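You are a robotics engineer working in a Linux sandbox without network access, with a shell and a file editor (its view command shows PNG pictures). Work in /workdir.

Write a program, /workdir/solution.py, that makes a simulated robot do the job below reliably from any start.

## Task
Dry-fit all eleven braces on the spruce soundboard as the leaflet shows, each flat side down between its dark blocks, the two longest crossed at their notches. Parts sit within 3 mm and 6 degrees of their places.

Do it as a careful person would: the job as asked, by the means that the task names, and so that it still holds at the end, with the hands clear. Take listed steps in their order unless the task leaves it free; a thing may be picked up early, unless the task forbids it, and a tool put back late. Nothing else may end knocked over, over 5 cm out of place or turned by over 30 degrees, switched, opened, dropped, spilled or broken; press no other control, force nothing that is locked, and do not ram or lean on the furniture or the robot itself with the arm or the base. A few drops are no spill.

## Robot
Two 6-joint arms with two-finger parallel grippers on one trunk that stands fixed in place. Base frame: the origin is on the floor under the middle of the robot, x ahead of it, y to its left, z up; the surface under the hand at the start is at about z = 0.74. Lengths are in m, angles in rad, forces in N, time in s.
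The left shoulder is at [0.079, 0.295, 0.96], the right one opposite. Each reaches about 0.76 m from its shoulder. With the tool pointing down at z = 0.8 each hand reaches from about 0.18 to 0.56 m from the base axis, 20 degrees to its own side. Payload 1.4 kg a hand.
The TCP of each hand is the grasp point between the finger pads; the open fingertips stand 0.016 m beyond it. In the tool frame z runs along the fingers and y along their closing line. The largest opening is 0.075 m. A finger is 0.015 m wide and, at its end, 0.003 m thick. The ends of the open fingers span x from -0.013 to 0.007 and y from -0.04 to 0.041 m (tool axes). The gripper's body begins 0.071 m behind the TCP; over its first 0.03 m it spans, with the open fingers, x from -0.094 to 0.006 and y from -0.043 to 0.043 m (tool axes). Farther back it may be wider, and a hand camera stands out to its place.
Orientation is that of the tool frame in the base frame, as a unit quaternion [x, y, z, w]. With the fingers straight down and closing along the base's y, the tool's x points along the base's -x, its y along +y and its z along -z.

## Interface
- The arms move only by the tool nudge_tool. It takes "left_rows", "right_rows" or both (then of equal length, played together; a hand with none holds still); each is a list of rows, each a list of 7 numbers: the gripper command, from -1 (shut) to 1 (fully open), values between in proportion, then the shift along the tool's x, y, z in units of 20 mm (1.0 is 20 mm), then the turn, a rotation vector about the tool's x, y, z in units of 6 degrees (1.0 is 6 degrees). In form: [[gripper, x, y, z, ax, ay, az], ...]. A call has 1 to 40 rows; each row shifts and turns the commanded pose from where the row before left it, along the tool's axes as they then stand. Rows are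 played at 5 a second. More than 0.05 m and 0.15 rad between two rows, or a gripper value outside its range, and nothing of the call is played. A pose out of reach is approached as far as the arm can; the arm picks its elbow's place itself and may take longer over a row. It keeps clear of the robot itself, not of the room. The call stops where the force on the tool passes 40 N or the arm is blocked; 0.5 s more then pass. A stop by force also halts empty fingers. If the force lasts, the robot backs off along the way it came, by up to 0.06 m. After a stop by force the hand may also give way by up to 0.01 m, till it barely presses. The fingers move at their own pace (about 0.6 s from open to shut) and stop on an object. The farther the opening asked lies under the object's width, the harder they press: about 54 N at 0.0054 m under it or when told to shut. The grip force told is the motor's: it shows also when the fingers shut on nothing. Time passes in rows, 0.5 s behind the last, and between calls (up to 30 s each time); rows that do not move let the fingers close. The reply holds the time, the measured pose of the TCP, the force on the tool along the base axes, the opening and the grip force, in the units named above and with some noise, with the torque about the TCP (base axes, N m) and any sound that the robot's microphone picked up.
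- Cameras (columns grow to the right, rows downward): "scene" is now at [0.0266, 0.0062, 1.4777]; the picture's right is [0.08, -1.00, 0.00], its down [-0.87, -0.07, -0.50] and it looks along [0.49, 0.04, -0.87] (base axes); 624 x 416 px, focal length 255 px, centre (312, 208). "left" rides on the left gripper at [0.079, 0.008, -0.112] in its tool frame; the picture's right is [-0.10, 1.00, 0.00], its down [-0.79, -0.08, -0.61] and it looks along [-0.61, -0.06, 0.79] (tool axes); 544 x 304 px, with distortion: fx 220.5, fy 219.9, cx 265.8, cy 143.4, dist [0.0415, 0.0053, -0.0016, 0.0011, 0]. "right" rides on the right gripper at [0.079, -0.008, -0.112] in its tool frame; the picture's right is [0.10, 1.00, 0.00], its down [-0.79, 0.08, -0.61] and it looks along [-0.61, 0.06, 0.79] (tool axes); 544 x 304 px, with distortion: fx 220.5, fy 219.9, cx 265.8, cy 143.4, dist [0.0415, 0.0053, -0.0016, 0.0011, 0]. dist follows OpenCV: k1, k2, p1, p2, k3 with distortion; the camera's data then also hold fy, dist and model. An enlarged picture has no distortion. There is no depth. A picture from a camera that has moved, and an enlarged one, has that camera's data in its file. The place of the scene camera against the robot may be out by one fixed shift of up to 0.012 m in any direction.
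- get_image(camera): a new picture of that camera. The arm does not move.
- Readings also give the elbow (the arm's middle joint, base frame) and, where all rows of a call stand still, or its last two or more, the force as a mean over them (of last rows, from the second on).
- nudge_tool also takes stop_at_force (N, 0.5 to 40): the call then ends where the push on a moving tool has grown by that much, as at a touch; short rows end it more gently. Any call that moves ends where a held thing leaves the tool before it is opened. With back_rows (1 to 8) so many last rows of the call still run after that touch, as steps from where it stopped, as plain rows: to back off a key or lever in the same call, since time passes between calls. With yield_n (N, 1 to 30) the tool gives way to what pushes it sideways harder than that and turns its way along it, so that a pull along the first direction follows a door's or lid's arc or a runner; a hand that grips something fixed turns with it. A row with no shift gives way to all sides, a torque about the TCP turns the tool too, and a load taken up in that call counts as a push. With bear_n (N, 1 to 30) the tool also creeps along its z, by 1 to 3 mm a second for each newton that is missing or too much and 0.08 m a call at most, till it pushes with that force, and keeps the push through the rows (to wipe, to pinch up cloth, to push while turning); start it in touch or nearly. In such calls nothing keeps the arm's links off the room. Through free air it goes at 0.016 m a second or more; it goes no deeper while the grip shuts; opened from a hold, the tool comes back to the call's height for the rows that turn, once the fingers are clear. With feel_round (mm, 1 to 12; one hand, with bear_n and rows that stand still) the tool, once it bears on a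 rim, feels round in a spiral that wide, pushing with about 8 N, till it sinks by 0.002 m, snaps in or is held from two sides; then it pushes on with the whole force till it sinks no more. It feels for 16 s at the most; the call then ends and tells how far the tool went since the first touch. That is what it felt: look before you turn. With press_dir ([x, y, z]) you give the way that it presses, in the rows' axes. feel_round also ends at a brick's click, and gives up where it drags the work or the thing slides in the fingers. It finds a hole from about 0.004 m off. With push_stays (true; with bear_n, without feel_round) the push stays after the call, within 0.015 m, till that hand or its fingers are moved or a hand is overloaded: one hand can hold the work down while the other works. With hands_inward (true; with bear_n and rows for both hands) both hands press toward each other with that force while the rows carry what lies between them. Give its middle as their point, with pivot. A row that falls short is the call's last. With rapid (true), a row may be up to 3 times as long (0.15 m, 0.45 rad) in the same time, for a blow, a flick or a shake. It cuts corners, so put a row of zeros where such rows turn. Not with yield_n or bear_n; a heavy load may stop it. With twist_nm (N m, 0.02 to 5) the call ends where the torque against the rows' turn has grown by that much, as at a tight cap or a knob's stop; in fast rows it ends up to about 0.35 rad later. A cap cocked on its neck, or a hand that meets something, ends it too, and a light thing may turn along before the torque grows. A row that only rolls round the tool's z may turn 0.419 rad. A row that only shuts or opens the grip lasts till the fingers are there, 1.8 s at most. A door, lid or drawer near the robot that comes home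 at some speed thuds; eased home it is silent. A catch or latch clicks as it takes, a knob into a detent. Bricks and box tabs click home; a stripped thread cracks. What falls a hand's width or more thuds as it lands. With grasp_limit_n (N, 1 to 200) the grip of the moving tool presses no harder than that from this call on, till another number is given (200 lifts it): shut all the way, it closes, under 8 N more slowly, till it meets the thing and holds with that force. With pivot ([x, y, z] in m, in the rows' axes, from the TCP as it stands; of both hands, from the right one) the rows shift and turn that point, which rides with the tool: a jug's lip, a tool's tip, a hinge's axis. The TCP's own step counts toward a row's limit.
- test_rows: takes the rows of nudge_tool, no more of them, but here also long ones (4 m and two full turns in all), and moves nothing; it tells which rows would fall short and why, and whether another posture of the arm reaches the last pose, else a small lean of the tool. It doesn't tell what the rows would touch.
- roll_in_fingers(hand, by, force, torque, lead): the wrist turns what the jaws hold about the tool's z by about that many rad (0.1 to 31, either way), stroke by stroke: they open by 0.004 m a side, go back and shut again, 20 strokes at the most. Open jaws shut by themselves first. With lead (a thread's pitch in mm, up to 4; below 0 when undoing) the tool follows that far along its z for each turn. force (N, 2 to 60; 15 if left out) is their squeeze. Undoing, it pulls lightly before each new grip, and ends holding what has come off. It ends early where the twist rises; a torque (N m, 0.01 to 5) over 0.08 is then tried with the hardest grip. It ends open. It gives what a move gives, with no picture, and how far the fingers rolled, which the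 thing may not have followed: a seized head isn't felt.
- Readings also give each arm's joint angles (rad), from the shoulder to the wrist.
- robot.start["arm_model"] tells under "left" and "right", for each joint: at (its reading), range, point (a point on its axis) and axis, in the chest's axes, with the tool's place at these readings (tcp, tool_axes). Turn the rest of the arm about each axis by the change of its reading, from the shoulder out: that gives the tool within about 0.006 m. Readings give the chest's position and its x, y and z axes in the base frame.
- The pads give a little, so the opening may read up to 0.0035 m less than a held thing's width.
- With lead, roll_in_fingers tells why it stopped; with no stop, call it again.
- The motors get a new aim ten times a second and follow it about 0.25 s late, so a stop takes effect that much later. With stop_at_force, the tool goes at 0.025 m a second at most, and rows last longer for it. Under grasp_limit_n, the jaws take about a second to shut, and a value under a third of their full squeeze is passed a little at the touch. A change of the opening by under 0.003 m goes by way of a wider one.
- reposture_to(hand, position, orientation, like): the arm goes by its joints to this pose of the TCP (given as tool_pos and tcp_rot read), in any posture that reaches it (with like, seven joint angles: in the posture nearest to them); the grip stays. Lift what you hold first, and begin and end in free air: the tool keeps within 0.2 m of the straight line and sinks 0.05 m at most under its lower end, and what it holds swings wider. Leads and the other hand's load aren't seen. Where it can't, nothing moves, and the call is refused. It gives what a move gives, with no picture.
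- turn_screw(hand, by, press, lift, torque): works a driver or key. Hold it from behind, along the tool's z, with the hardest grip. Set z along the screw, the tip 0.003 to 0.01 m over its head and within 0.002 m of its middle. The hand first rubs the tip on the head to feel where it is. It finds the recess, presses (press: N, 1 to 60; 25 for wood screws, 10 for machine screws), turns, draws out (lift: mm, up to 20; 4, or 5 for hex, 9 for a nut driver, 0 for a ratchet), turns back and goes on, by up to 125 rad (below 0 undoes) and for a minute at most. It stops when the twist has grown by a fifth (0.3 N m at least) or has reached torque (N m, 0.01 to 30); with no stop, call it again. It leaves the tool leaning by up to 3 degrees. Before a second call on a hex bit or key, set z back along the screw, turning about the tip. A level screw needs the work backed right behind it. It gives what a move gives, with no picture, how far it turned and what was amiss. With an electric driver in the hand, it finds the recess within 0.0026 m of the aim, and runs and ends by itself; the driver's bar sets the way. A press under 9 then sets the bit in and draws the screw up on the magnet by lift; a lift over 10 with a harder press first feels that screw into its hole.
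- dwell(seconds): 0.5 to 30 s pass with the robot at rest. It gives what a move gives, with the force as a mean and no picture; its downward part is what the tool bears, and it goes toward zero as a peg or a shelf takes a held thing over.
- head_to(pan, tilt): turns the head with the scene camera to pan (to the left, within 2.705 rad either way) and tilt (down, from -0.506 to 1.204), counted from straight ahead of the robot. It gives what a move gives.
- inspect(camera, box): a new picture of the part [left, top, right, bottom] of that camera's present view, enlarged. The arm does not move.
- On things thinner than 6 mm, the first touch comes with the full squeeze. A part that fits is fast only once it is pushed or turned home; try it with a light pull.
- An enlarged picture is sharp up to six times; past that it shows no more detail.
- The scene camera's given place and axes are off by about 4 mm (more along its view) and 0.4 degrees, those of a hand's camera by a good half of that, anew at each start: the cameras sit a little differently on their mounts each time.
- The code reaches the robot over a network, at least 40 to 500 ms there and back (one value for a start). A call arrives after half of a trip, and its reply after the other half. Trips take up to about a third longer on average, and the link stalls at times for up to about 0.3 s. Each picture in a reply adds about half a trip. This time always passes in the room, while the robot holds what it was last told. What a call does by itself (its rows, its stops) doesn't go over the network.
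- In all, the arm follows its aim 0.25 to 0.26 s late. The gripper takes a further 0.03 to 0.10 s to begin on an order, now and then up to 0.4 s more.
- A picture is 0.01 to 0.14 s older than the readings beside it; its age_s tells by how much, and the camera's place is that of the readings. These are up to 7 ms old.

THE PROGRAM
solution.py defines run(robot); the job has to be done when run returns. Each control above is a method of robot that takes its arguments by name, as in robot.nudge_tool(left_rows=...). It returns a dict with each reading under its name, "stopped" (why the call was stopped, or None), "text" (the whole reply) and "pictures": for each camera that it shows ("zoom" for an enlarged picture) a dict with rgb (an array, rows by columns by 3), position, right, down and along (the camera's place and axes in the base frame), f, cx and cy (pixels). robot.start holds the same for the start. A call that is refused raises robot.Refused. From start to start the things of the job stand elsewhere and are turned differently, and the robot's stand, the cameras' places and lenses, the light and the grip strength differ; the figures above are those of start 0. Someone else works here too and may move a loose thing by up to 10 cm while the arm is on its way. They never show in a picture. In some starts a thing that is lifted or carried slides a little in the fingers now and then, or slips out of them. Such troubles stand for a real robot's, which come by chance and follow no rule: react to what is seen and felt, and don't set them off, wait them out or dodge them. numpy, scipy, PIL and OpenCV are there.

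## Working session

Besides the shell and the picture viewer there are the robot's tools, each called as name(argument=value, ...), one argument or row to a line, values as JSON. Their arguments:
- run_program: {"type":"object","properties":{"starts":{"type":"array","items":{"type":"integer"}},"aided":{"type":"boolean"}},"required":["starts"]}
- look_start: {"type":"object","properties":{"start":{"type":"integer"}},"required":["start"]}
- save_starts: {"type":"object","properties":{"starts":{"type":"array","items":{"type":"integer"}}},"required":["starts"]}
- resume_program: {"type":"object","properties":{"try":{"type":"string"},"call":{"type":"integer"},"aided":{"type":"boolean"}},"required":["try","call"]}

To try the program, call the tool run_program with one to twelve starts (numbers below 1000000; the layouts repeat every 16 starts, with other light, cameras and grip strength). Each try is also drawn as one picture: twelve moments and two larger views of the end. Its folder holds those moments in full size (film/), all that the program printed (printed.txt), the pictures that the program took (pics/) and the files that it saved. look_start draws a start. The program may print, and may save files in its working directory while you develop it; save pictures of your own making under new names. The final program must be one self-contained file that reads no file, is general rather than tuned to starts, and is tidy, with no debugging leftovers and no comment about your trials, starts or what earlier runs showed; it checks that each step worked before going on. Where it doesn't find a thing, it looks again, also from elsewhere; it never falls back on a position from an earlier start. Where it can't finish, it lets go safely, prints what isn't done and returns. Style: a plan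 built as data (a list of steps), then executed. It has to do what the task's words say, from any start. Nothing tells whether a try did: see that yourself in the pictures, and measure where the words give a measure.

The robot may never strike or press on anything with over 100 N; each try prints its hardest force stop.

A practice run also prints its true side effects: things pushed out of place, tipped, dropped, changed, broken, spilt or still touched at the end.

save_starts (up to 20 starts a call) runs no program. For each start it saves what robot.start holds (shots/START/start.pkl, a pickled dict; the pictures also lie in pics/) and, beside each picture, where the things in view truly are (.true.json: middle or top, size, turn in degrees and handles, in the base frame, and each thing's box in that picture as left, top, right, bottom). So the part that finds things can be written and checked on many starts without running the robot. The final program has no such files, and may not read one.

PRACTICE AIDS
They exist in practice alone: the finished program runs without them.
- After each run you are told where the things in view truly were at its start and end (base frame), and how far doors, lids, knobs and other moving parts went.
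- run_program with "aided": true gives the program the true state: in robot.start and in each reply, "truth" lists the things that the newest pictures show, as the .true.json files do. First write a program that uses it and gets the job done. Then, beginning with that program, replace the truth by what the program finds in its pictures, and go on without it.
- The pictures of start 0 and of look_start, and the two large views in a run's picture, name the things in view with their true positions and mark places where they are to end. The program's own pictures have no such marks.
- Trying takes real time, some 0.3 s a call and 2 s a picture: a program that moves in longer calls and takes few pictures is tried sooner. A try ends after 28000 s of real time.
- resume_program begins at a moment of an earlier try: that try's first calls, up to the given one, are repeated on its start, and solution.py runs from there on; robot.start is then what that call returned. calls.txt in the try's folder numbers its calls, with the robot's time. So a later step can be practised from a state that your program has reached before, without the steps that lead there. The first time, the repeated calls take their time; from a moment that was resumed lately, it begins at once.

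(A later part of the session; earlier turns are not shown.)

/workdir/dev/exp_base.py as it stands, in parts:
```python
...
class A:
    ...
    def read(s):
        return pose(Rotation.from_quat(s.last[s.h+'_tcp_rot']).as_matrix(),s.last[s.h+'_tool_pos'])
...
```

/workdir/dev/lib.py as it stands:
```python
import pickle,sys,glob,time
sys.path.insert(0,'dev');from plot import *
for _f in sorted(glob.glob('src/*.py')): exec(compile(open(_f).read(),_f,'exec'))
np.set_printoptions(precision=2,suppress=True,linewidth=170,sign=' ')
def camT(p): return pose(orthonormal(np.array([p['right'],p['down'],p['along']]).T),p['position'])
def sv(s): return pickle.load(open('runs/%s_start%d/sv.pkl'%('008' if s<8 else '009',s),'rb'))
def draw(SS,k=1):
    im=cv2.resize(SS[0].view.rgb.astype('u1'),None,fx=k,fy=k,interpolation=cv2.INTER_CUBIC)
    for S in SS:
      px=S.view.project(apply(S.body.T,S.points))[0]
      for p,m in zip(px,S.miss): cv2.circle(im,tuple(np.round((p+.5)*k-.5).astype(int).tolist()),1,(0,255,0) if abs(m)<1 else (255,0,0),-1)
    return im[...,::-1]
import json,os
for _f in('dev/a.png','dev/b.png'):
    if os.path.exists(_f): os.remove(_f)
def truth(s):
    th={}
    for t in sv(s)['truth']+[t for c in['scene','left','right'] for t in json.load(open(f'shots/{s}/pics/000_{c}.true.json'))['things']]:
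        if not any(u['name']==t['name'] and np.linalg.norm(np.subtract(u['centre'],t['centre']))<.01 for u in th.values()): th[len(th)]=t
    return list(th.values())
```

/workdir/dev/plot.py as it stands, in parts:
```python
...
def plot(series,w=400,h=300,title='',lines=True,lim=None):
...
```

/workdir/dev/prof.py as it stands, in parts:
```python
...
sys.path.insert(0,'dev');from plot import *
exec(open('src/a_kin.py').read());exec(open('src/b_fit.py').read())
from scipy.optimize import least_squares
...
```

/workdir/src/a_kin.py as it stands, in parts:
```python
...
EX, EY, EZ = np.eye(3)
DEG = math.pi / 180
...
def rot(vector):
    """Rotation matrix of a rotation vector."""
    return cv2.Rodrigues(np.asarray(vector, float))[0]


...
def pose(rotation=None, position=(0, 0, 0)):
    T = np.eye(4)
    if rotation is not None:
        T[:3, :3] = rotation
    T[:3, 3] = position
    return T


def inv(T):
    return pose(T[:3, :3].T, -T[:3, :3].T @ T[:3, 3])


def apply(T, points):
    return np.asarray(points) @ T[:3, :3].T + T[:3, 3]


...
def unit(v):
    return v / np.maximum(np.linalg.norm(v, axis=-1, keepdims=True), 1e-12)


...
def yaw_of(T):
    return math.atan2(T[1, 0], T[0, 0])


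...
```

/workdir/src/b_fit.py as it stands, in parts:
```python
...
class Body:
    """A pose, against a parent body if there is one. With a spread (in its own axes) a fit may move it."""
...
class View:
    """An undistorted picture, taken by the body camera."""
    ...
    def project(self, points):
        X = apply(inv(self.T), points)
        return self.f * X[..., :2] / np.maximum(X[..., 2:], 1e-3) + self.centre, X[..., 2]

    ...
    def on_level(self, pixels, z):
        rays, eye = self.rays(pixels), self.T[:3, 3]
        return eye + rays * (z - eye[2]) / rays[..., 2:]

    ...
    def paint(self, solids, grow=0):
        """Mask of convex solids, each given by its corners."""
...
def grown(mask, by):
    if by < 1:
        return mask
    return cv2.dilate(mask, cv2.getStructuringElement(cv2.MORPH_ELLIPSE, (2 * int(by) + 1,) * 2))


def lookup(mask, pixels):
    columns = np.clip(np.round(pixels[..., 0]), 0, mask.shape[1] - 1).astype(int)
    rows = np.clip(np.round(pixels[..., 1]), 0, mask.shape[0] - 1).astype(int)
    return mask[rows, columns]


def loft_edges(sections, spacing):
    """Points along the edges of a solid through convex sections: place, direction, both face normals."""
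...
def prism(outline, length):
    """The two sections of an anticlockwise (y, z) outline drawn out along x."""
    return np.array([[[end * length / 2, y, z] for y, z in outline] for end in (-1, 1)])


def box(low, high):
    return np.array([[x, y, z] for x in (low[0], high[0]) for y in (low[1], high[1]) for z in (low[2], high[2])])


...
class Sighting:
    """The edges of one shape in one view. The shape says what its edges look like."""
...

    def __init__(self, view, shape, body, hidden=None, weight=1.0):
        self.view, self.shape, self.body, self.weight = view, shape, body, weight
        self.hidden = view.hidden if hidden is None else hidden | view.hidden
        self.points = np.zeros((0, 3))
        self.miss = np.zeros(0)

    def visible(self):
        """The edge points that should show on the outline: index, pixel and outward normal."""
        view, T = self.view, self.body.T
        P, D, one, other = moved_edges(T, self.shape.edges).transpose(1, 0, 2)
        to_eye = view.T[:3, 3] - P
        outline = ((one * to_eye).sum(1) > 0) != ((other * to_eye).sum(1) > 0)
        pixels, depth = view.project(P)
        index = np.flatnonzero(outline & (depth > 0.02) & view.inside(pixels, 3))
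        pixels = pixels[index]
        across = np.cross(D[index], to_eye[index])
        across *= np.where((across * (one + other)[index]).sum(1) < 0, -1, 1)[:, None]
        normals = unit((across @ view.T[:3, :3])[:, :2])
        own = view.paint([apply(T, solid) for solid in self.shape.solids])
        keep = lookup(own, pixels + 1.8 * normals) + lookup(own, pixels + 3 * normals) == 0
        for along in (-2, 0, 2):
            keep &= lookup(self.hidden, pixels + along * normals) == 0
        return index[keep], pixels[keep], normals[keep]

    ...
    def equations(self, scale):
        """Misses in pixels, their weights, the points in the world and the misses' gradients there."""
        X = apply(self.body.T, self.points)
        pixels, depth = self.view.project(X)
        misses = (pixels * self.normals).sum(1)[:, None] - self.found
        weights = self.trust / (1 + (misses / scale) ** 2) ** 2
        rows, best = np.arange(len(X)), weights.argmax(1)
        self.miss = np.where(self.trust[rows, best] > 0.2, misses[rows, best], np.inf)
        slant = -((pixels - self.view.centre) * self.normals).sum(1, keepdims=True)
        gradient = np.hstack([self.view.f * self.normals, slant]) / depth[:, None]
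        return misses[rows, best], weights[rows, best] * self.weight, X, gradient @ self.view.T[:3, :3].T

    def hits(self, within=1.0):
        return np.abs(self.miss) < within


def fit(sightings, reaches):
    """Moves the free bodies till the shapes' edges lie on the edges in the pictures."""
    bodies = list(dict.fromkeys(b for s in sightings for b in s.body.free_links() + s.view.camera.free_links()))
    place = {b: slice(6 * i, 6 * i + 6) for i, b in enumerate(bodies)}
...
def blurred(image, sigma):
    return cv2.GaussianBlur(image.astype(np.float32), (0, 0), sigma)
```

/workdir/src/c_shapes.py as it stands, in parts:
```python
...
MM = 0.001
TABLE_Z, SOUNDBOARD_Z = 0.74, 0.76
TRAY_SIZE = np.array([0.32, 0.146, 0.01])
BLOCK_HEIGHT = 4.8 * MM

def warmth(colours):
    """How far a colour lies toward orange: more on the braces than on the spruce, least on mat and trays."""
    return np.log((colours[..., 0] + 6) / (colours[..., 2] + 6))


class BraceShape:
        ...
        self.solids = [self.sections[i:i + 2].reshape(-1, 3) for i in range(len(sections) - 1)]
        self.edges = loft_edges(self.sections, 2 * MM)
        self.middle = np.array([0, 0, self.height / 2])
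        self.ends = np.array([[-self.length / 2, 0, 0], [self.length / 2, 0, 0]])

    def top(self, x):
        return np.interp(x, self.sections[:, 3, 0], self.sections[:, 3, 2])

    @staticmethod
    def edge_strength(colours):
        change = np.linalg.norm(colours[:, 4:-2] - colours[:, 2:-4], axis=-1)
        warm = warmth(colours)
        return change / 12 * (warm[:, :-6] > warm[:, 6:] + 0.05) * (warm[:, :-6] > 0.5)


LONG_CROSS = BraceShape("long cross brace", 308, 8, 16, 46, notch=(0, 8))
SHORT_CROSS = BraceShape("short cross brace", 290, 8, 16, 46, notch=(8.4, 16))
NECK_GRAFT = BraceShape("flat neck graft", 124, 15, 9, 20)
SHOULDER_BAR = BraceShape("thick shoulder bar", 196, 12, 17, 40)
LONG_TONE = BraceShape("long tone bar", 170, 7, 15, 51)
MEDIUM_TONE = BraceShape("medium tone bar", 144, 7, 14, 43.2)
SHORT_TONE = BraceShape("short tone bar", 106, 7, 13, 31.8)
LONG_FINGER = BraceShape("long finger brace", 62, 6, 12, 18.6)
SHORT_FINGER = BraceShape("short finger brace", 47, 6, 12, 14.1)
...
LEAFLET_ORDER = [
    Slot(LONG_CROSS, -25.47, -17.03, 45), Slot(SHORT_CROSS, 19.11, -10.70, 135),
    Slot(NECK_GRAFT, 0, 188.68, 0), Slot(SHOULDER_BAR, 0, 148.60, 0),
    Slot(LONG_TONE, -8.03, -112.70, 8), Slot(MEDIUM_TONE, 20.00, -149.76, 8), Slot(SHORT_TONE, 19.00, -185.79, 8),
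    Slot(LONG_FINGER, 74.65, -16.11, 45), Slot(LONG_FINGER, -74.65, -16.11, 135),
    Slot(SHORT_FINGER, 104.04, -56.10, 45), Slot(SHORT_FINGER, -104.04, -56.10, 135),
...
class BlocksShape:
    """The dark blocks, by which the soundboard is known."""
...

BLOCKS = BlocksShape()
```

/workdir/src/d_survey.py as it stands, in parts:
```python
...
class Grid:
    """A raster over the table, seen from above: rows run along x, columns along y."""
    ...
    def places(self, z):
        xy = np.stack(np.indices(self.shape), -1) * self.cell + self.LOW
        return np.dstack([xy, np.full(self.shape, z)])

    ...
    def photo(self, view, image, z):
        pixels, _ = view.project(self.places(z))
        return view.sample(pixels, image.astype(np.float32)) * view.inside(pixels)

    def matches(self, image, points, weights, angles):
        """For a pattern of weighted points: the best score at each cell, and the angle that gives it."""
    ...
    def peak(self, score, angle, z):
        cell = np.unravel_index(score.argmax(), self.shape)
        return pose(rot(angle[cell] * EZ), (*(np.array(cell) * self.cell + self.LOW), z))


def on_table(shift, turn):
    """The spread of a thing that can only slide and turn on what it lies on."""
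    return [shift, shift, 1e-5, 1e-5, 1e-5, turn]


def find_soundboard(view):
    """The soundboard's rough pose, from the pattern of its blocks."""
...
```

View /workdir/dev/a.png

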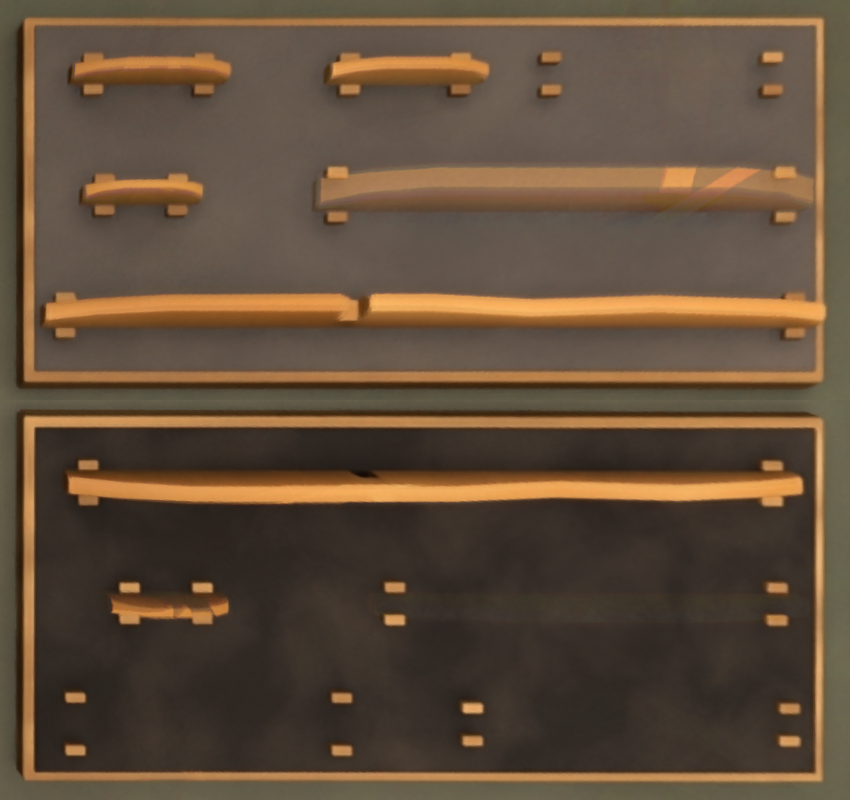

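```bash
cd /workdir && python3 - <<'E'
s=open('src/b_fit.py').read()
s=s.replace('''    def __init__(self, view, shape, body, hidden=None, weight=1.0):
        self.view, self.shape, self.body, self.weight = view, shape, body, weight
        self.hidden = view.hidden if hidden is None else hidden | view.hidden
''','''    def __init__(self, view, shape, body, relief=None, hidden=None):
        self.view, self.shape, self.body, self.relief = view, shape, body, relief
        self.hidden = view.hidden if hidden is None else hidden
''')
s=s.replace('''        return index[keep]''','''        if self.relief is not None:
            keep &= ~self.relief.hides(P[index], view.T[:3, 3])
        return index[keep]''').replace('weights[rows, best] * self.weight','weights[rows, best]')
s=s.replace('''        return np.abs(self.miss) < within
''','''        return np.abs(self.miss) < within

    def share(self):
        """The part of the expected outline that was found."""
        return self.hits().sum() / (len(self.miss) + 2)
''')
open('src/b_fit.py','w').write(s)
s=open('src/c_shapes.py').read()
s=s.replace('''TRAY_SIZE = np.array([0.32, 0.146, 0.01])
''','').replace('TABLE_Z, SOUNDBOARD_Z = 0.74, 0.76','TABLE_Z, TRAY_Z, SOUNDBOARD_Z = 0.74, 0.75, 0.76')
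s=s.replace('''
    def top(self, x):''','''        along = np.linspace(-1, 1, 40) * (self.length / 2 - MM)
        self.middles = np.column_stack([along, 0 * along, self.top(along) / 2])

    def top(self, x):''')
s=s.replace('''    @staticmethod
    def edge_strength(colours):
        change''','''    def across(self, quarter):
        """How wide and how high it is when rolled by so many quarter turns."""
        return (self.height, self.width) if quarter % 2 else (self.width, self.height)

    def rolled(self, quarter):
        """Its pose, when rolled so, against the middle of the face that it then lies on."""
        R = rot(quarter * math.pi / 2 * EX)
        return pose(R, EZ * self.across(quarter)[1] / 2 - R @ self.middle)

    def footing(self, T):
        """The frame of the face that it lies on at the pose T, and the quarter turns of its roll."""
        quarter = round(math.atan2(T[2, 1], T[2, 2]) / (math.pi / 2)) % 4
        return T @ inv(self.rolled(quarter)), quarter

    @staticmethod
    def blobs(view):
        warm = warmth(view.rgb) * np.clip(view.rgb[..., 0] / 90, 0, 1)
        return blurred(warm, 2.5) - blurred(warm, 14)

    @staticmethod
    def edge_strength(colours):
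        change''')
s=s.replace('''

BLOCKS = BlocksShape()
''','''

class FeltShape:
    """The felt of a brace board (a tray, for short), inside its wooden rim."""
    SMEAR = (-1, 0, 1)
    HALF, RIM = np.array([156, 69, 0]) * MM, np.array([4, 4, 0]) * MM

    def __init__(self):
        x, y, _ = self.HALF
        sections = prism([(-y, -0.1 * MM), (y, -0.1 * MM), (y, 0), (-y, 0)], 2 * x)
        self.solids = [sections.reshape(-1, 3)]
        self.edges = loft_edges(sections, 4 * MM)

    @staticmethod
    def edge_strength(colours):
        red, warm = colours[..., 0], warmth(colours)
        return (red[:, 4:-2] - red[:, 2:-4]) / 15 * (warm[:, 6:] > warm[:, :-6] + 0.1)


def pegs(holders):
    """The middles of a tray's pegs, for holders given as (brace, x, y) in mm."""
    return np.array([[x * MM + end * (shape.length / 2 - 9 * MM), y * MM + side * (shape.width / 2 + 3 * MM), 3.5 * MM]
                     for shape, x, y in holders for end in (-1, 1) for side in (-1, 1)])


def mirrored(half, z=0.0):
    """A closed outline on the soundboard from its one half, given in mm."""
    return np.array([(x, y, z) for x, y in half] + [(-x, y, z) for x, y in half[::-1]]) * MM


BLOCKS, FELT = BlocksShape(), FeltShape()
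PEG_PATTERNS = [
    pegs([(LONG_CROSS, 0, -48), (SHOULDER_BAR, 52, 0), (SHORT_FINGER, -115, 0), (LONG_FINGER, -112, 48),
          (LONG_FINGER, -10, 48), (SHORT_TONE, 93, 48)]),
    pegs([(SHORT_CROSS, 0, 48), (LONG_TONE, 62, 0), (SHORT_FINGER, -105, 0), (NECK_GRAFT, -88, -48),
          (MEDIUM_TONE, 81, -48)]),
]
SOUNDBOARD_OUTLINE = mirrored([
    (42, 224), (77, 219), (98, 208), (114, 185), (120, 152), (117, 120), (109, 85), (105, 52), (110, 20), (125, -10),
    (142, -40), (158, -80), (165, -120), (157, -155), (132, -188), (92, -210), (47, -221), (12, -225)])
BRIDGE_PLATE = mirrored([(41, -40), (77, -76)], z=2)
SOUNDHOLE = mirrored([(40 * math.sin(a), 88 + 40 * math.cos(a)) for a in np.linspace(0, math.pi, 13)], z=-2.5)
''')
open('src/c_shapes.py','w').write(s)
s=open('src/d_survey.py').read()
s=s.replace('''def on_table(shift''','''class Relief:
    """The height of what stands on the table, by the millimetre."""
    GRID = Grid(MM)

    def __init__(self, heights):
        self.heights = heights

    def at(self, points):
        return lookup(self.heights, self.GRID.pixels(points))

    def add(self, outline, convex=True):
        """Raises the ground within an outline to the outline's highest point."""
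        pixels = np.clip(self.GRID.pixels(outline), 0, np.array(self.GRID.shape[::-1]) - 2)
        (left, top), (right, bottom) = pixels.min(0).astype(int), pixels.max(0).astype(int) + 2
        part, corners = self.heights[top:bottom, left:right], np.round((pixels - [left, top]) * 8).astype(np.int32)
        patch = np.zeros_like(part)
        cv2.fillPoly(patch, [cv2.convexHull(corners) if convex else corners], float(outline[:, 2].max()), shift=3)
        np.maximum(part, patch, out=part)

    def with_braces(self, braces):
        relief = Relief(self.heights.copy())
        for brace in braces:
            sections = apply(brace.T, brace.shape.sections)
            for one, other in zip(sections, sections[1:]):
                cuts = np.linspace(one, other, int(np.linalg.norm(other[0] - one[0]) / (8 * MM)) + 2)
                for i in range(1, len(cuts)):
                    relief.add(cuts[i - 1:i + 1].reshape(-1, 3))
        return relief

    def widened(self, by):
        return Relief(grown(self.heights, round(by / MM)))

    def hides(self, points, eye):
        steps = np.arange(1.5, 45, 1.5)[:, None] * MM
        line = points[:, None] + unit(eye - points)[:, None] * steps
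        return (self.at(line) > line[..., 2] + 0.7 * MM).any(1)

    def rest(self, shape, quarter, place, yaw):
        """The pose in which a brace comes to lie at that place, on whatever is under it."""
        along = np.linspace(-0.48, 0.48, 60) * shape.length
        across = np.array([-0.25, 0.25]) * shape.across(quarter)[0]
        level = pose(rot(yaw * EZ), place)
        ground = self.at(apply(level, along[:, None, None] * EX + across[:, None] * EY)).min(1)
        slopes = np.linspace(-0.35, 0.35, 281)
        lifts = (ground - slopes[:, None] * along).max(1)
        best = np.argmin(lifts + np.abs(slopes) * MM)
        tilted = pose(level[:3, :3] @ rot(-math.atan(slopes[best]) * EY), (place[0], place[1], lifts[best]))
        return tilted @ shape.rolled(quarter)


class Brace:
    """One brace and its pose, which is None while it is not known."""

    def __init__(self, shape, T=None):
        self.shape, self.T = shape, T

    def solids(self):
        return [apply(self.T, solid) for solid in self.shape.solids]


def resting_body(shape, T, shift=4 * MM, lift=MM):
    """A body for a brace that lies on something: free to slide and turn, less so to rise and tilt."""
    footing, quarter = shape.footing(T)
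    spread = [shift, shift, lift, 0.03, 2 * lift / shape.length, 2 * shift / shape.length]
    return Body(shape.rolled(quarter), parent=Body(footing, spread))


def likeness(sightings):
    """From 0 to 1: how closely a brace's outline was found, with extra weight on each of its ends."""
    close = np.concatenate([1 / (1 + (s.miss / 0.9) ** 2) for s in sightings])
    along = np.concatenate([s.points[:, 0] for s in sightings]) / (sightings[0].shape.length / 2)
    whole = close.sum() / (len(close) + 2)
    ends = [(close[end].sum() + 0.7 * whole) / (end.sum() + 1) for end in (along > 0.999, along < -0.999)]
    return 0.7 * whole + 0.15 * sum(ends)


def on_table(shift''')
s+='''

def find_trays(view, felt):
    """The poses of the two trays, from a mask of their felt."""
    grid = Grid(4 * MM)
    felt = grid.photo(view, blurred(felt, 4), TRAY_Z)
    border = np.array([(x, y, 0) for x in np.linspace(-1, 1, 7) for y in np.linspace(-1, 1, 4)
                       if 1 in (abs(x), abs(y))])
    margin = np.array([6, 6, 0]) * MM
    points = np.vstack([border * (FELT.HALF - margin), border * (FELT.HALF + margin)])
    score, angle = grid.matches(felt, points, np.repeat([1, -1], len(border)), np.arange(-90, 90, 2) * DEG)
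    trays = []
    for _ in range(5):
        body = Body(grid.peak(score, angle, TRAY_Z), on_table(0.01, 0.05))
        score[np.linalg.norm(grid.places(TRAY_Z) - body.T[:3, 3], axis=-1) < 0.12] = -np.inf
        sighting = Sighting(view, FELT, body)
        fit([sighting], [10, 6, 3, 2])
        if sighting.share() > 0.45 and len(trays) < 2:
            trays.append(body.T)
    return trays


def wooden_streaks(wood):
    """The straight runs in a mask of wood, as pairs of end pixels."""
    depth = cv2.distanceTransform(wood, cv2.DIST_L2, 5)
    ridge = (depth > 2.5) & (depth > cv2.dilate(depth, np.ones((5, 5))) - 0.7)
    seeds = np.random.default_rng(0).permutation(np.argwhere(ridge)[:, ::-1].astype(float))
    angles = np.arange(0, 360, 0.75) * DEG
    ways = np.column_stack([np.cos(angles), np.sin(angles)])
    depth[[0, -1]] = depth[:, [0, -1]] = 0
    streaks, half = [], len(ways) // 2
    while len(seeds):
        middle = seeds[0]
        for _ in range(2):
            values = lookup(depth, middle + ways[:, None] * np.arange(0, 600, 2)[:, None])
            within = np.cumprod(values > 0, 1)
            way = (values * within).sum(1).reshape(2, half).sum(0).argmax()
            ends = np.array([middle + ways[i] * (2 * within[i].sum() - 1) for i in (way, way + half)])
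            length = np.linalg.norm(ends[0] - ends[1])
            used = np.abs((seeds - ends.mean(0)) @ np.array([ways[way], ways[way][::-1] * [1, -1]]).T)
            used = (used[:, 0] < length / 2 + 3) & (used[:, 1] < 6)
            middle = seeds[np.linalg.norm(seeds - ends.mean(0), axis=1).argmin()]
        seeds = seeds[~used & (np.linalg.norm(seeds - seeds[0], axis=1) > 8)]
        if length > 30:
            streaks.append(ends)
    return streaks


class Bench:
    """What is known of the things on the table."""

    def __init__(self):
        self.scene_error = None
        self.soundboard = None
        self.trays = []
        self.braces = [Brace(slot.shape) for slot in LEAFLET_ORDER]
        self.ground = self.clear = None

    def relief(self, without=None):
        return self.ground.with_braces([b for b in self.braces if b.T is not None and b is not without])

    def update(self, view):
        """Takes in a scene picture of the whole table. False if the soundboard does not show in it."""
        if not self.update_soundboard(view):
            return False
        smooth = blurred(view.rgb, 1.2)
        on_spruce = view.project(apply(self.soundboard, SOUNDBOARD_OUTLINE * 0.9))[0]
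        logs = np.log(smooth + 6) - np.log(np.median(lookup(smooth, on_spruce), 0) + 6)
        light, warm = logs[..., 0], logs[..., 0] - logs[..., 2]
        green = blurred(logs[..., 1] - (logs[..., 0] + logs[..., 2]) / 2, 1.5) > -0.065
        dull = (warm < -0.15) & (light < -0.35)
        self.trays = find_trays(view, dull & ~green)
        self.update_ground(view, mat=dull & green, paper=(warm < -0.15) & (light > -0.3), warm=warm)
        self.update_braces(view, *self.wood(view, warm, light))
        return True

    def update_soundboard(self, view):
        """Finds the soundboard. The first time, its being level also tells the scene camera's own error."""
        for guess in (self.soundboard, None):
            body = Body(find_soundboard(view) if guess is None else guess, on_table(0.05, 0.2))
            relief = None if self.ground is None else Relief(0 * self.ground.heights).with_braces(
                [b for b in self.braces if b.T is not None])
            sighting = Sighting(view, BLOCKS, body, relief)
            fit([sighting], [6, 4, 3, 2, 2])
            if sighting.share() > 0.55:
                self.soundboard, self.scene_error = body.T, view.camera.local
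                view.camera.information = None
                return True
        return False

    def update_ground(self, view, mat, paper, warm):
        """Builds the relief without the braces, and marks where the table is known to be clear."""
        grid = Relief.GRID
        mat, paper = ((grid.photo(view, mask & (view.hidden == 0), TABLE_Z) > 0.5).astype(np.uint8)
                      for mask in (mat, paper))
        mat = cv2.morphologyEx(mat, cv2.MORPH_OPEN, np.ones((5, 5)))
        paper = cv2.morphologyEx(paper, cv2.MORPH_OPEN, np.ones((9, 9)))
        behind = np.cumsum(np.maximum.accumulate(grown(paper, 5), 0), 0, np.float32) * MM
        self.ground = Relief(TABLE_Z + np.minimum(4 * behind + 0.02, 0.3) * (behind > 0))
        self.ground.add(apply(self.soundboard, SOUNDBOARD_OUTLINE), convex=False)
        for T in self.trays:
            self.ground.add(apply(T, box(-FELT.HALF - FELT.RIM, FELT.HALF + FELT.RIM)))
        boards = (self.ground.heights > TABLE_Z + MM) & (behind == 0)
        self.clear = cv2.morphologyEx(mat | boards, cv2.MORPH_CLOSE, np.ones((5, 5)))
        for solid in BLOCKS.solids + [BRIDGE_PLATE]:
            self.ground.add(apply(self.soundboard, solid))
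        for T in self.trays:
            patterns = [pattern * [way, way, 1] for pattern in PEG_PATTERNS for way in (1, -1)]
            for peg in max(patterns, key=lambda p: lookup(warm > 0, view.project(apply(T, p))[0]).mean()):
                self.ground.add(apply(T, peg + box((-4, -2, 0), (4, 2, 0)) * MM))

    def wood(self, view, warm, light):
        """A mask of what has the braces' colour, and one of the boards' own parts of that colour."""
        def region(outline):
            pixels = np.round(view.project(apply(self.soundboard, outline))[0]).astype(np.int32)
            return cv2.fillPoly(np.zeros(warm.shape, np.uint8), [pixels], 1)

        spruce = region(SOUNDBOARD_OUTLINE)
        rims = grown(spruce | region(SOUNDBOARD_OUTLINE - 20 * MM * EZ), 2) & grown(1 - spruce, 8)
        for T in self.trays:
            outer = view.paint([apply(T, box(-FELT.HALF - FELT.RIM - 10 * MM * EZ, FELT.HALF + FELT.RIM))], 1)
            rims |= outer & grown(1 - view.paint([apply(T, FELT.solids[0])]), 1)
        own = rims | grown(region(BRIDGE_PLATE) | region(SOUNDHOLE), 2)
        wood = (warm > np.where(spruce, 0.08, -0.05)) & (light > np.where(spruce, -0.6, -1.1)) & (view.hidden == 0)
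        return wood.astype(np.uint8), own

    def update_braces(self, view, wood, own):
        """Confirms each brace where it was, and searches the picture for the others."""
        for brace in self.braces:
            if brace.T is not None:
                sighting = Sighting(view, brace.shape, resting_body(brace.shape, brace.T), self.relief(brace))
                fit([sighting], [4, 2, 2])
                brace.T = sighting.body.T if likeness([sighting]) > 0.6 else None
        for least in (0.75, 0.62, 0.5):
            missing = [b for b in self.braces if b.T is None]
            if not missing:
                return
            taken = view.paint([solid for b in self.braces if b.T is not None for solid in b.solids()], 1)
            found = self.candidates(view, wood, own | taken, {b.shape: None for b in missing}, loose=least < 0.7)
            for score, sighting in sorted(found, key=lambda item: -item[0]):
                brace = next((b for b in missing if b.T is None and b.shape is sighting.shape), None)
                middles = view.project(apply(sighting.body.T, sighting.shape.middles))[0]
                if brace and score > least and lookup(taken, middles).mean() < 0.4:
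                    brace.T, brace.score = sighting.body.T, score
                    taken |= view.paint(brace.solids(), 1)

    def candidates(self, view, wood, explained, shapes, loose):
        """Tries the shapes, standing and lying, on every streak of wood of a fitting length."""
        found, relief = [], self.relief()
        for streak in wooden_streaks(wood):
            for shape in shapes:
                for T in self.poses_along(view, relief, streak, shape, loose):
                    middles = view.project(apply(T, shape.middles))[0]
                    if lookup(explained, middles).mean() > 0.7 or lookup(wood, middles).mean() < 0.6:
                        continue
                    sighting = Sighting(view, shape, resting_body(shape, T), relief)
                    fit([sighting], [8, 4, 2])
                    upright = shape.footing(T)[1] == 0
                    found.append((likeness([sighting]) - (0 if upright else 0.03), sighting))
                    if found[-1][0] < 0.3:
                        break
        return found

    @staticmethod
    def poses_along(view, relief, streak, shape, loose):
        """Resting poses in which a brace would show as that streak or, if loose, share an end with it."""
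        for level in (TABLE_Z, TRAY_Z, SOUNDBOARD_Z):
            for anchor in (-1, 1) if loose else (0,):
                heights = np.full((2, 1), level)
                for _ in range(3):
                    a, b = view.on_level(streak, heights + 5 * MM)
                    spare, yaw = np.linalg.norm(b - a) - shape.length, math.atan2(b[1] - a[1], b[0] - a[0])
                    place = (a + b) / 2 + anchor * unit(b - a) * (spare / 2 - MM)
                    heights = apply(relief.rest(shape, 0, place, yaw), shape.ends)[:, 2:]
                fitting = spare > -0.4 * shape.length if loose else abs(spare - 2 * MM) < 7 * MM
                if fitting and abs(heights.mean() - level - 3 * MM) < 7 * MM:
                    for quarter in (0, 1, 3, 2):
                        for turn in (0, math.pi) if shape.notched else (0,):
                            yield relief.rest(shape, quarter, place, yaw + turn)
'''
open('src/d_survey.py','w').write(s)
E
cat > dev/t3.py <<'E'
exec(open('dev/lib.py').read())
for s in map(int,sys.argv[1:]):
    T=truth(s);m=sv(s)['mosaic'];v=View(m,Body(np.eye(4),[.004,.004,.008,.007,.007,.007],Body(camT(m))));t0=time.time()
    b=Bench();b.update(v);B=b.soundboard
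    C=pose(None,[round((B[0,3]-.005)/.05)*.05+.005,round(B[1,3]/.05)*.05,.76])@inv(B)
    print(s,'%.1fs'%(time.time()-t0),[round(1e3*min(np.linalg.norm((C@t)[:2,3]-u['centre'][:2]) for u in T if 'brace board' in u['name']),1).item() for t in b.trays],np.array([r.score for r in b.braces if r.T is not None]))
    for r in b.braces:
        if r.T is None: print('   MISSING',r.shape.name);continue
        p=apply(C@r.T,r.shape.middle);t=min((t for t in T if t['name']==r.shape.name),key=lambda t:np.linalg.norm(p-t['centre']));e=(p-t['centre'])*1e3;tilt=math.acos(min(1,r.T[2,2]))/DEG
        if np.abs(e).max()>2 or abs(tilt-t['tilt'])>3: print('   ',r.shape.name,e,'tilt %.0f/%d score %.2f'%(tilt,t['tilt'],r.score),t['size'])
        if r.shape.notched and abs(yaw_of(r.T))<1.5: print('    reversed',r.shape.name)
E
export OMP_NUM_THREADS=1 OPENBLAS_NUM_THREADS=1; python3 dev/t3.py 0 1 2 3 4 5 6 7 > /tmp/o1 2>&1 & python3 dev/t3.py 8 9 10 11 12 13 14 15 > /tmp/o2 2>&1; wait; cat /tmp/o1 /tmp/o2
```

```text
0 10.2s [0.7, 0.2] [ 0.9   0.93  0.86  0.93  0.95  0.85  0.9   0.9   0.87  0.9   0.89]
    long cross brace [ 0.64  1.08 -0.17] tilt 4/0 score 0.90 [0.308, 0.008, 0.016]
    reversed short cross brace
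    medium tone bar [ 3.42  0.87 -5.89] tilt 3/8 score 0.85 [0.144, 0.007, 0.014]
1 5.5s [0.9, 0.7] [ 0.89  0.92  0.85  0.91  0.96  0.82  0.8   0.89  0.83  0.92  0.92]
    short tone bar [ 3.8   4.78 -5.29] tilt 2/10 score 0.80 [0.106, 0.007, 0.013]
2 5.2s [1.1, 0.2] [ 0.88  0.91  0.87  0.91  0.93  0.86  0.9   0.91  0.9   0.88  0.84]
    long cross brace [ 1.46  1.07 -0.21] tilt 4/0 score 0.88 [0.308, 0.008, 0.016]
    medium tone bar [ 0.67 -0.67 -0.29] tilt 3/0 score 0.86 [0.144, 0.007, 0.014]
    short tone bar [ 0.28  0.99  0.36] tilt 3/0 score 0.90 [0.106, 0.007, 0.013]
3 5.4s [1.0, 0.2] [ 0.89  0.92  0.92  0.93  0.94  0.89  0.84  0.89  0.87  0.93  0.89]
    long cross brace [ 0.17  1.04 -0.12] tilt 3/0 score 0.89 [0.308, 0.008, 0.016]
    short tone bar [-0.24  1.23  0.44] tilt 4/0 score 0.84 [0.106, 0.007, 0.013]
4 12.0s [0.7, 0.3] [ 0.86  0.91  0.91  0.94  0.93  0.88  0.78  0.93  0.84  0.87  0.81]
    long cross brace [ 1.01  0.91 -0.31] tilt 3/0 score 0.86 [0.308, 0.008, 0.016]
    short tone bar [ 325.14 -746.29   -2.76] tilt 90/0 score 0.78 [0.106, 0.007, 0.013]
    short finger brace [223.55 -60.9  -13.22] tilt 90/0 score 0.81 [0.047, 0.006, 0.012]
5 9.7s [0.8, 0.4] [ 0.84  0.92  0.8   0.92  0.82  0.82  0.88  0.91  0.86  0.87  0.86]
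    long cross brace [ 1.34  1.23 -0.44] tilt 4/0 score 0.84 [0.308, 0.008, 0.016]
    flat neck graft [ 4.62 -2.72 -5.81] tilt 2/16 score 0.80 [0.124, 0.015, 0.009]
    thick shoulder bar [-0.    1.68  0.15] tilt 3/0 score 0.92 [0.196, 0.012, 0.017]
6 11.2s [0.2, 0.7] [ 0.88  0.89  0.83  0.92  0.87  0.86  0.86  0.9   0.89  0.87  0.79]
    long cross brace [ 1.73  0.93 -0.38] tilt 4/0 score 0.88 [0.308, 0.008, 0.016]
    thick shoulder bar [ 0.77  2.01  0.04] tilt 3/0 score 0.92 [0.196, 0.012, 0.017]
7 6.7s [0.6, 0.4] [ 0.9   0.9   0.9   0.87  0.84  0.88  0.88  0.91  0.79  0.87  0.8 ]
8 12.7s [0.9, 0.7] [ 0.89  0.92  0.87  0.95  0.58  0.9   0.88  0.92  0.9   0.9   0.86]
    long cross brace [ 0.11  0.88 -0.16] tilt 4/0 score 0.89 [0.308, 0.008, 0.016]
    long tone bar [ 166.99 -160.75    0.45] tilt 90/90 score 0.58 [0.17, 0.007, 0.015]
    short tone bar [ 0.39  0.95  0.46] tilt 5/0 score 0.88 [0.106, 0.007, 0.013]
9 6.2s [1.0, 0.1] [ 0.85  0.89  0.83  0.9   0.92  0.9   0.93  0.91  0.89  0.91  0.89]
    long cross brace [ 1.01  0.9  -0.19] tilt 3/0 score 0.85 [0.308, 0.008, 0.016]
10 6.4s [1.3, 0.3] [ 0.9   0.86  0.93  0.85  0.94  0.83  0.88  0.91  0.87  0.91  0.91]
    medium tone bar [ 0.46 -0.55 -0.15] tilt 5/0 score 0.83 [0.144, 0.007, 0.014]
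    short tone bar [ 5.12  4.1  -5.56] tilt 0/6 score 0.88 [0.106, 0.007, 0.013]
11 5.9s [1.0, 0.4] [ 0.87  0.88  0.94  0.91  0.91  0.86  0.91  0.89  0.87  0.85  0.84]
    long cross brace [ 0.08  0.86  0.07] tilt 4/0 score 0.87 [0.308, 0.008, 0.016]
    reversed short cross brace
    short tone bar [ 0.39  0.92  0.34] tilt 3/0 score 0.91 [0.106, 0.007, 0.013]
12 9.0s [0.3, 0.7] [ 0.88  0.91  0.89  0.68  0.87  0.78  0.9   0.93  0.89  0.88  0.83]
    long cross brace [ 0.65  0.64 -0.05] tilt 3/0 score 0.88 [0.308, 0.008, 0.016]
    thick shoulder bar [ 2.83  2.61 -0.28] tilt 91/90 score 0.68 [0.196, 0.012, 0.017]
    medium tone bar [-0.5  -0.19  0.24] tilt 87/90 score 0.78 [0.144, 0.007, 0.014]
13 8.7s [0.6, 0.8] [ 0.84  0.91  0.79  0.91  0.78  0.9   0.88  0.91  0.88  0.91  0.84]
    long cross brace [ 0.59  0.87 -0.32] tilt 3/0 score 0.84 [0.308, 0.008, 0.016]
    medium tone bar [ 0.23 -0.53 -0.24] tilt 3/0 score 0.90 [0.144, 0.007, 0.014]
    short tone bar [ 8.82  7.47 -9.5 ] tilt 1/0 score 0.88 [0.106, 0.007, 0.013]
14 8.4s [0.4, 0.8] [ 0.91  0.93  0.87  0.92  0.91  0.91  0.95  0.91  0.89  0.9   0.87]
    long cross brace [ 1.37  1.06 -0.35] tilt 3/0 score 0.91 [0.308, 0.008, 0.016]
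    thick shoulder bar [ 2.18  1.4   0.18] tilt 2/0 score 0.92 [0.196, 0.012, 0.017]
    medium tone bar [ 0.24 -0.41 -0.02] tilt 4/0 score 0.91 [0.144, 0.007, 0.014]
15 9.8s [0.2, 1.0] [ 0.86  0.92  0.89  0.9   0.9   0.91  0.9   0.89  0.87  0.88  0.87]
    long cross brace [ 0.8   0.33 -0.2 ] tilt 4/0 score 0.86 [0.308, 0.008, 0.016]
```

```bash
cd /workdir && cat >> dev/lib.py <<'E'
def crop(S,k=3,m=25,size=None):
    S=S if isinstance(S,list) else [S];v=S[0].view
    px=v.project(apply(S[0].body.T,S[0].shape.edges[:,0]))[0];lo=np.clip(px.min(0)-m,0,np.array(v.rgb.shape[1::-1])-30).astype(int);hi=np.maximum(px.max(0)+m,lo+30).astype(int)
    im=v.rgb[lo[1]:hi[1],lo[0]:hi[0]].astype('u1')
    if size: k=min(size[0]/im.shape[1],size[1]/im.shape[0],4)
    im=cv2.resize(im,None,fx=k,fy=k,interpolation=cv2.INTER_CUBIC)
    for s in S:
      for p,e in zip(v.project(apply(s.body.T,s.points))[0],s.miss): cv2.circle(im,tuple(np.round((p-lo+.5)*k-.5).astype(int).tolist()),1,(0,255,0) if abs(e)<1 else (255,0,0),-1)
    return im[...,::-1].copy()
E
cat > dev/t4.py <<'E'
exec(open('dev/lib.py').read())
ims=[]
for s,I in((4,(0,6,10)),(12,(3,5))):
    m=sv(s)['mosaic'];v=View(m,Body(np.eye(4),[.004,.004,.008,.007,.007,.007],Body(camT(m))))
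    b=Bench();b.update(v)
    for i in I:
        r=b.braces[i];S=Sighting(v,r.shape,resting_body(r.shape,r.T),b.relief(r));fit([S],[2]);ims.append(crop(S,4)[:700,:400])
grid(ims,5)
E
python3 dev/t4.py
```

```text
(no output)
```

View /workdir/dev/a.png

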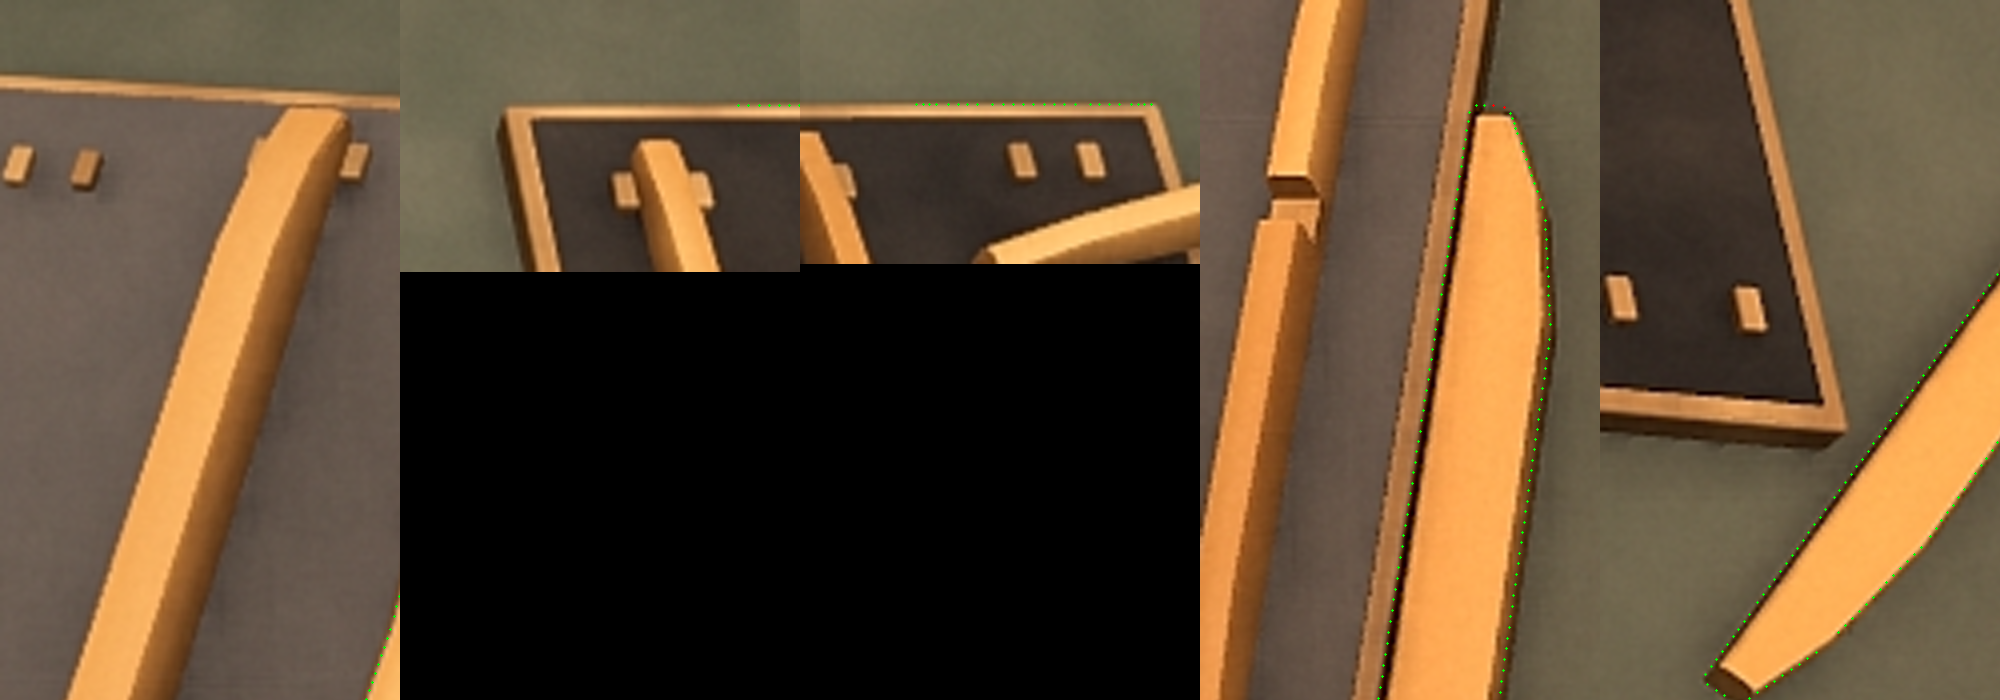

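```bash
cd /workdir && cat > dev/t5.py <<'E'
exec(open('dev/lib.py').read())
R={}
for s in range(16):
    T=truth(s);m=sv(s)['mosaic'];v=View(m,Body(np.eye(4),[.004,.004,.008,.007,.007,.007],Body(camT(m))))
    b=Bench();b.update_soundboard(v);B=b.soundboard
    C=B@inv(pose(None,[round((B[0,3]-.005)/.05)*.05+.005,round(B[1,3]/.05)*.05,.76]))
    for t in T:
        sh=[x.shape for x in LEAFLET_ORDER if x.shape.name==t['name']]
        if not sh or t['tilt']: continue
        sh=sh[0];P=C@pose(rot((t['yaw']+180*(sh.notched and not(s in(0,11) and sh is SHORT_CROSS)))*DEG*EZ),t['centre']-sh.middle)
        S=Sighting(v,sh,Body(P,on_table(.002,.02)));fit([S],[4,3,2])
        eye=apply(inv(S.body.T),v.T[:3,3]);a=math.atan2(abs(eye[1]),eye[2]);p=S.points;ok=(np.abs(S.miss)<2.5)&(sh.top(p[:,0])>sh.height-.002)
        top=ok&(p[:,2]>.009);bot=ok&(p[:,2]<.001)
        if top.sum()>4 and bot.sum()>4: R.setdefault(sh.width,[]).append((a/DEG,-(np.median(S.miss[top])+np.median(S.miss[bot]))*v.project(P[:3,3])[1]/1.2))
print(list(R))
ims=[plot([np.array(r).T for r in R.values()],700,400,'excess width mm',False)]
D={s:sv(s) for s in(2,13)}
for s,i,x,y in((2,4,595,455),(13,2,790,250),(2,16,235,170),(13,2,220,490)):
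    im=D[s]['side'][i][2]['rgb'][::-1,::-1,::-1];x=int(x/1.8);y=int(y/1.8);ims.append(cv2.resize((255*(im[y-28:y+29,x-50:x+50]/255.)**.7).astype('u1'),None,fx=7,fy=7,interpolation=cv2.INTER_CUBIC))
grid(ims[:4],2)
E
python3 dev/t5.py
```

```text
[0.008, 0.012, 0.006, 0.007]
```

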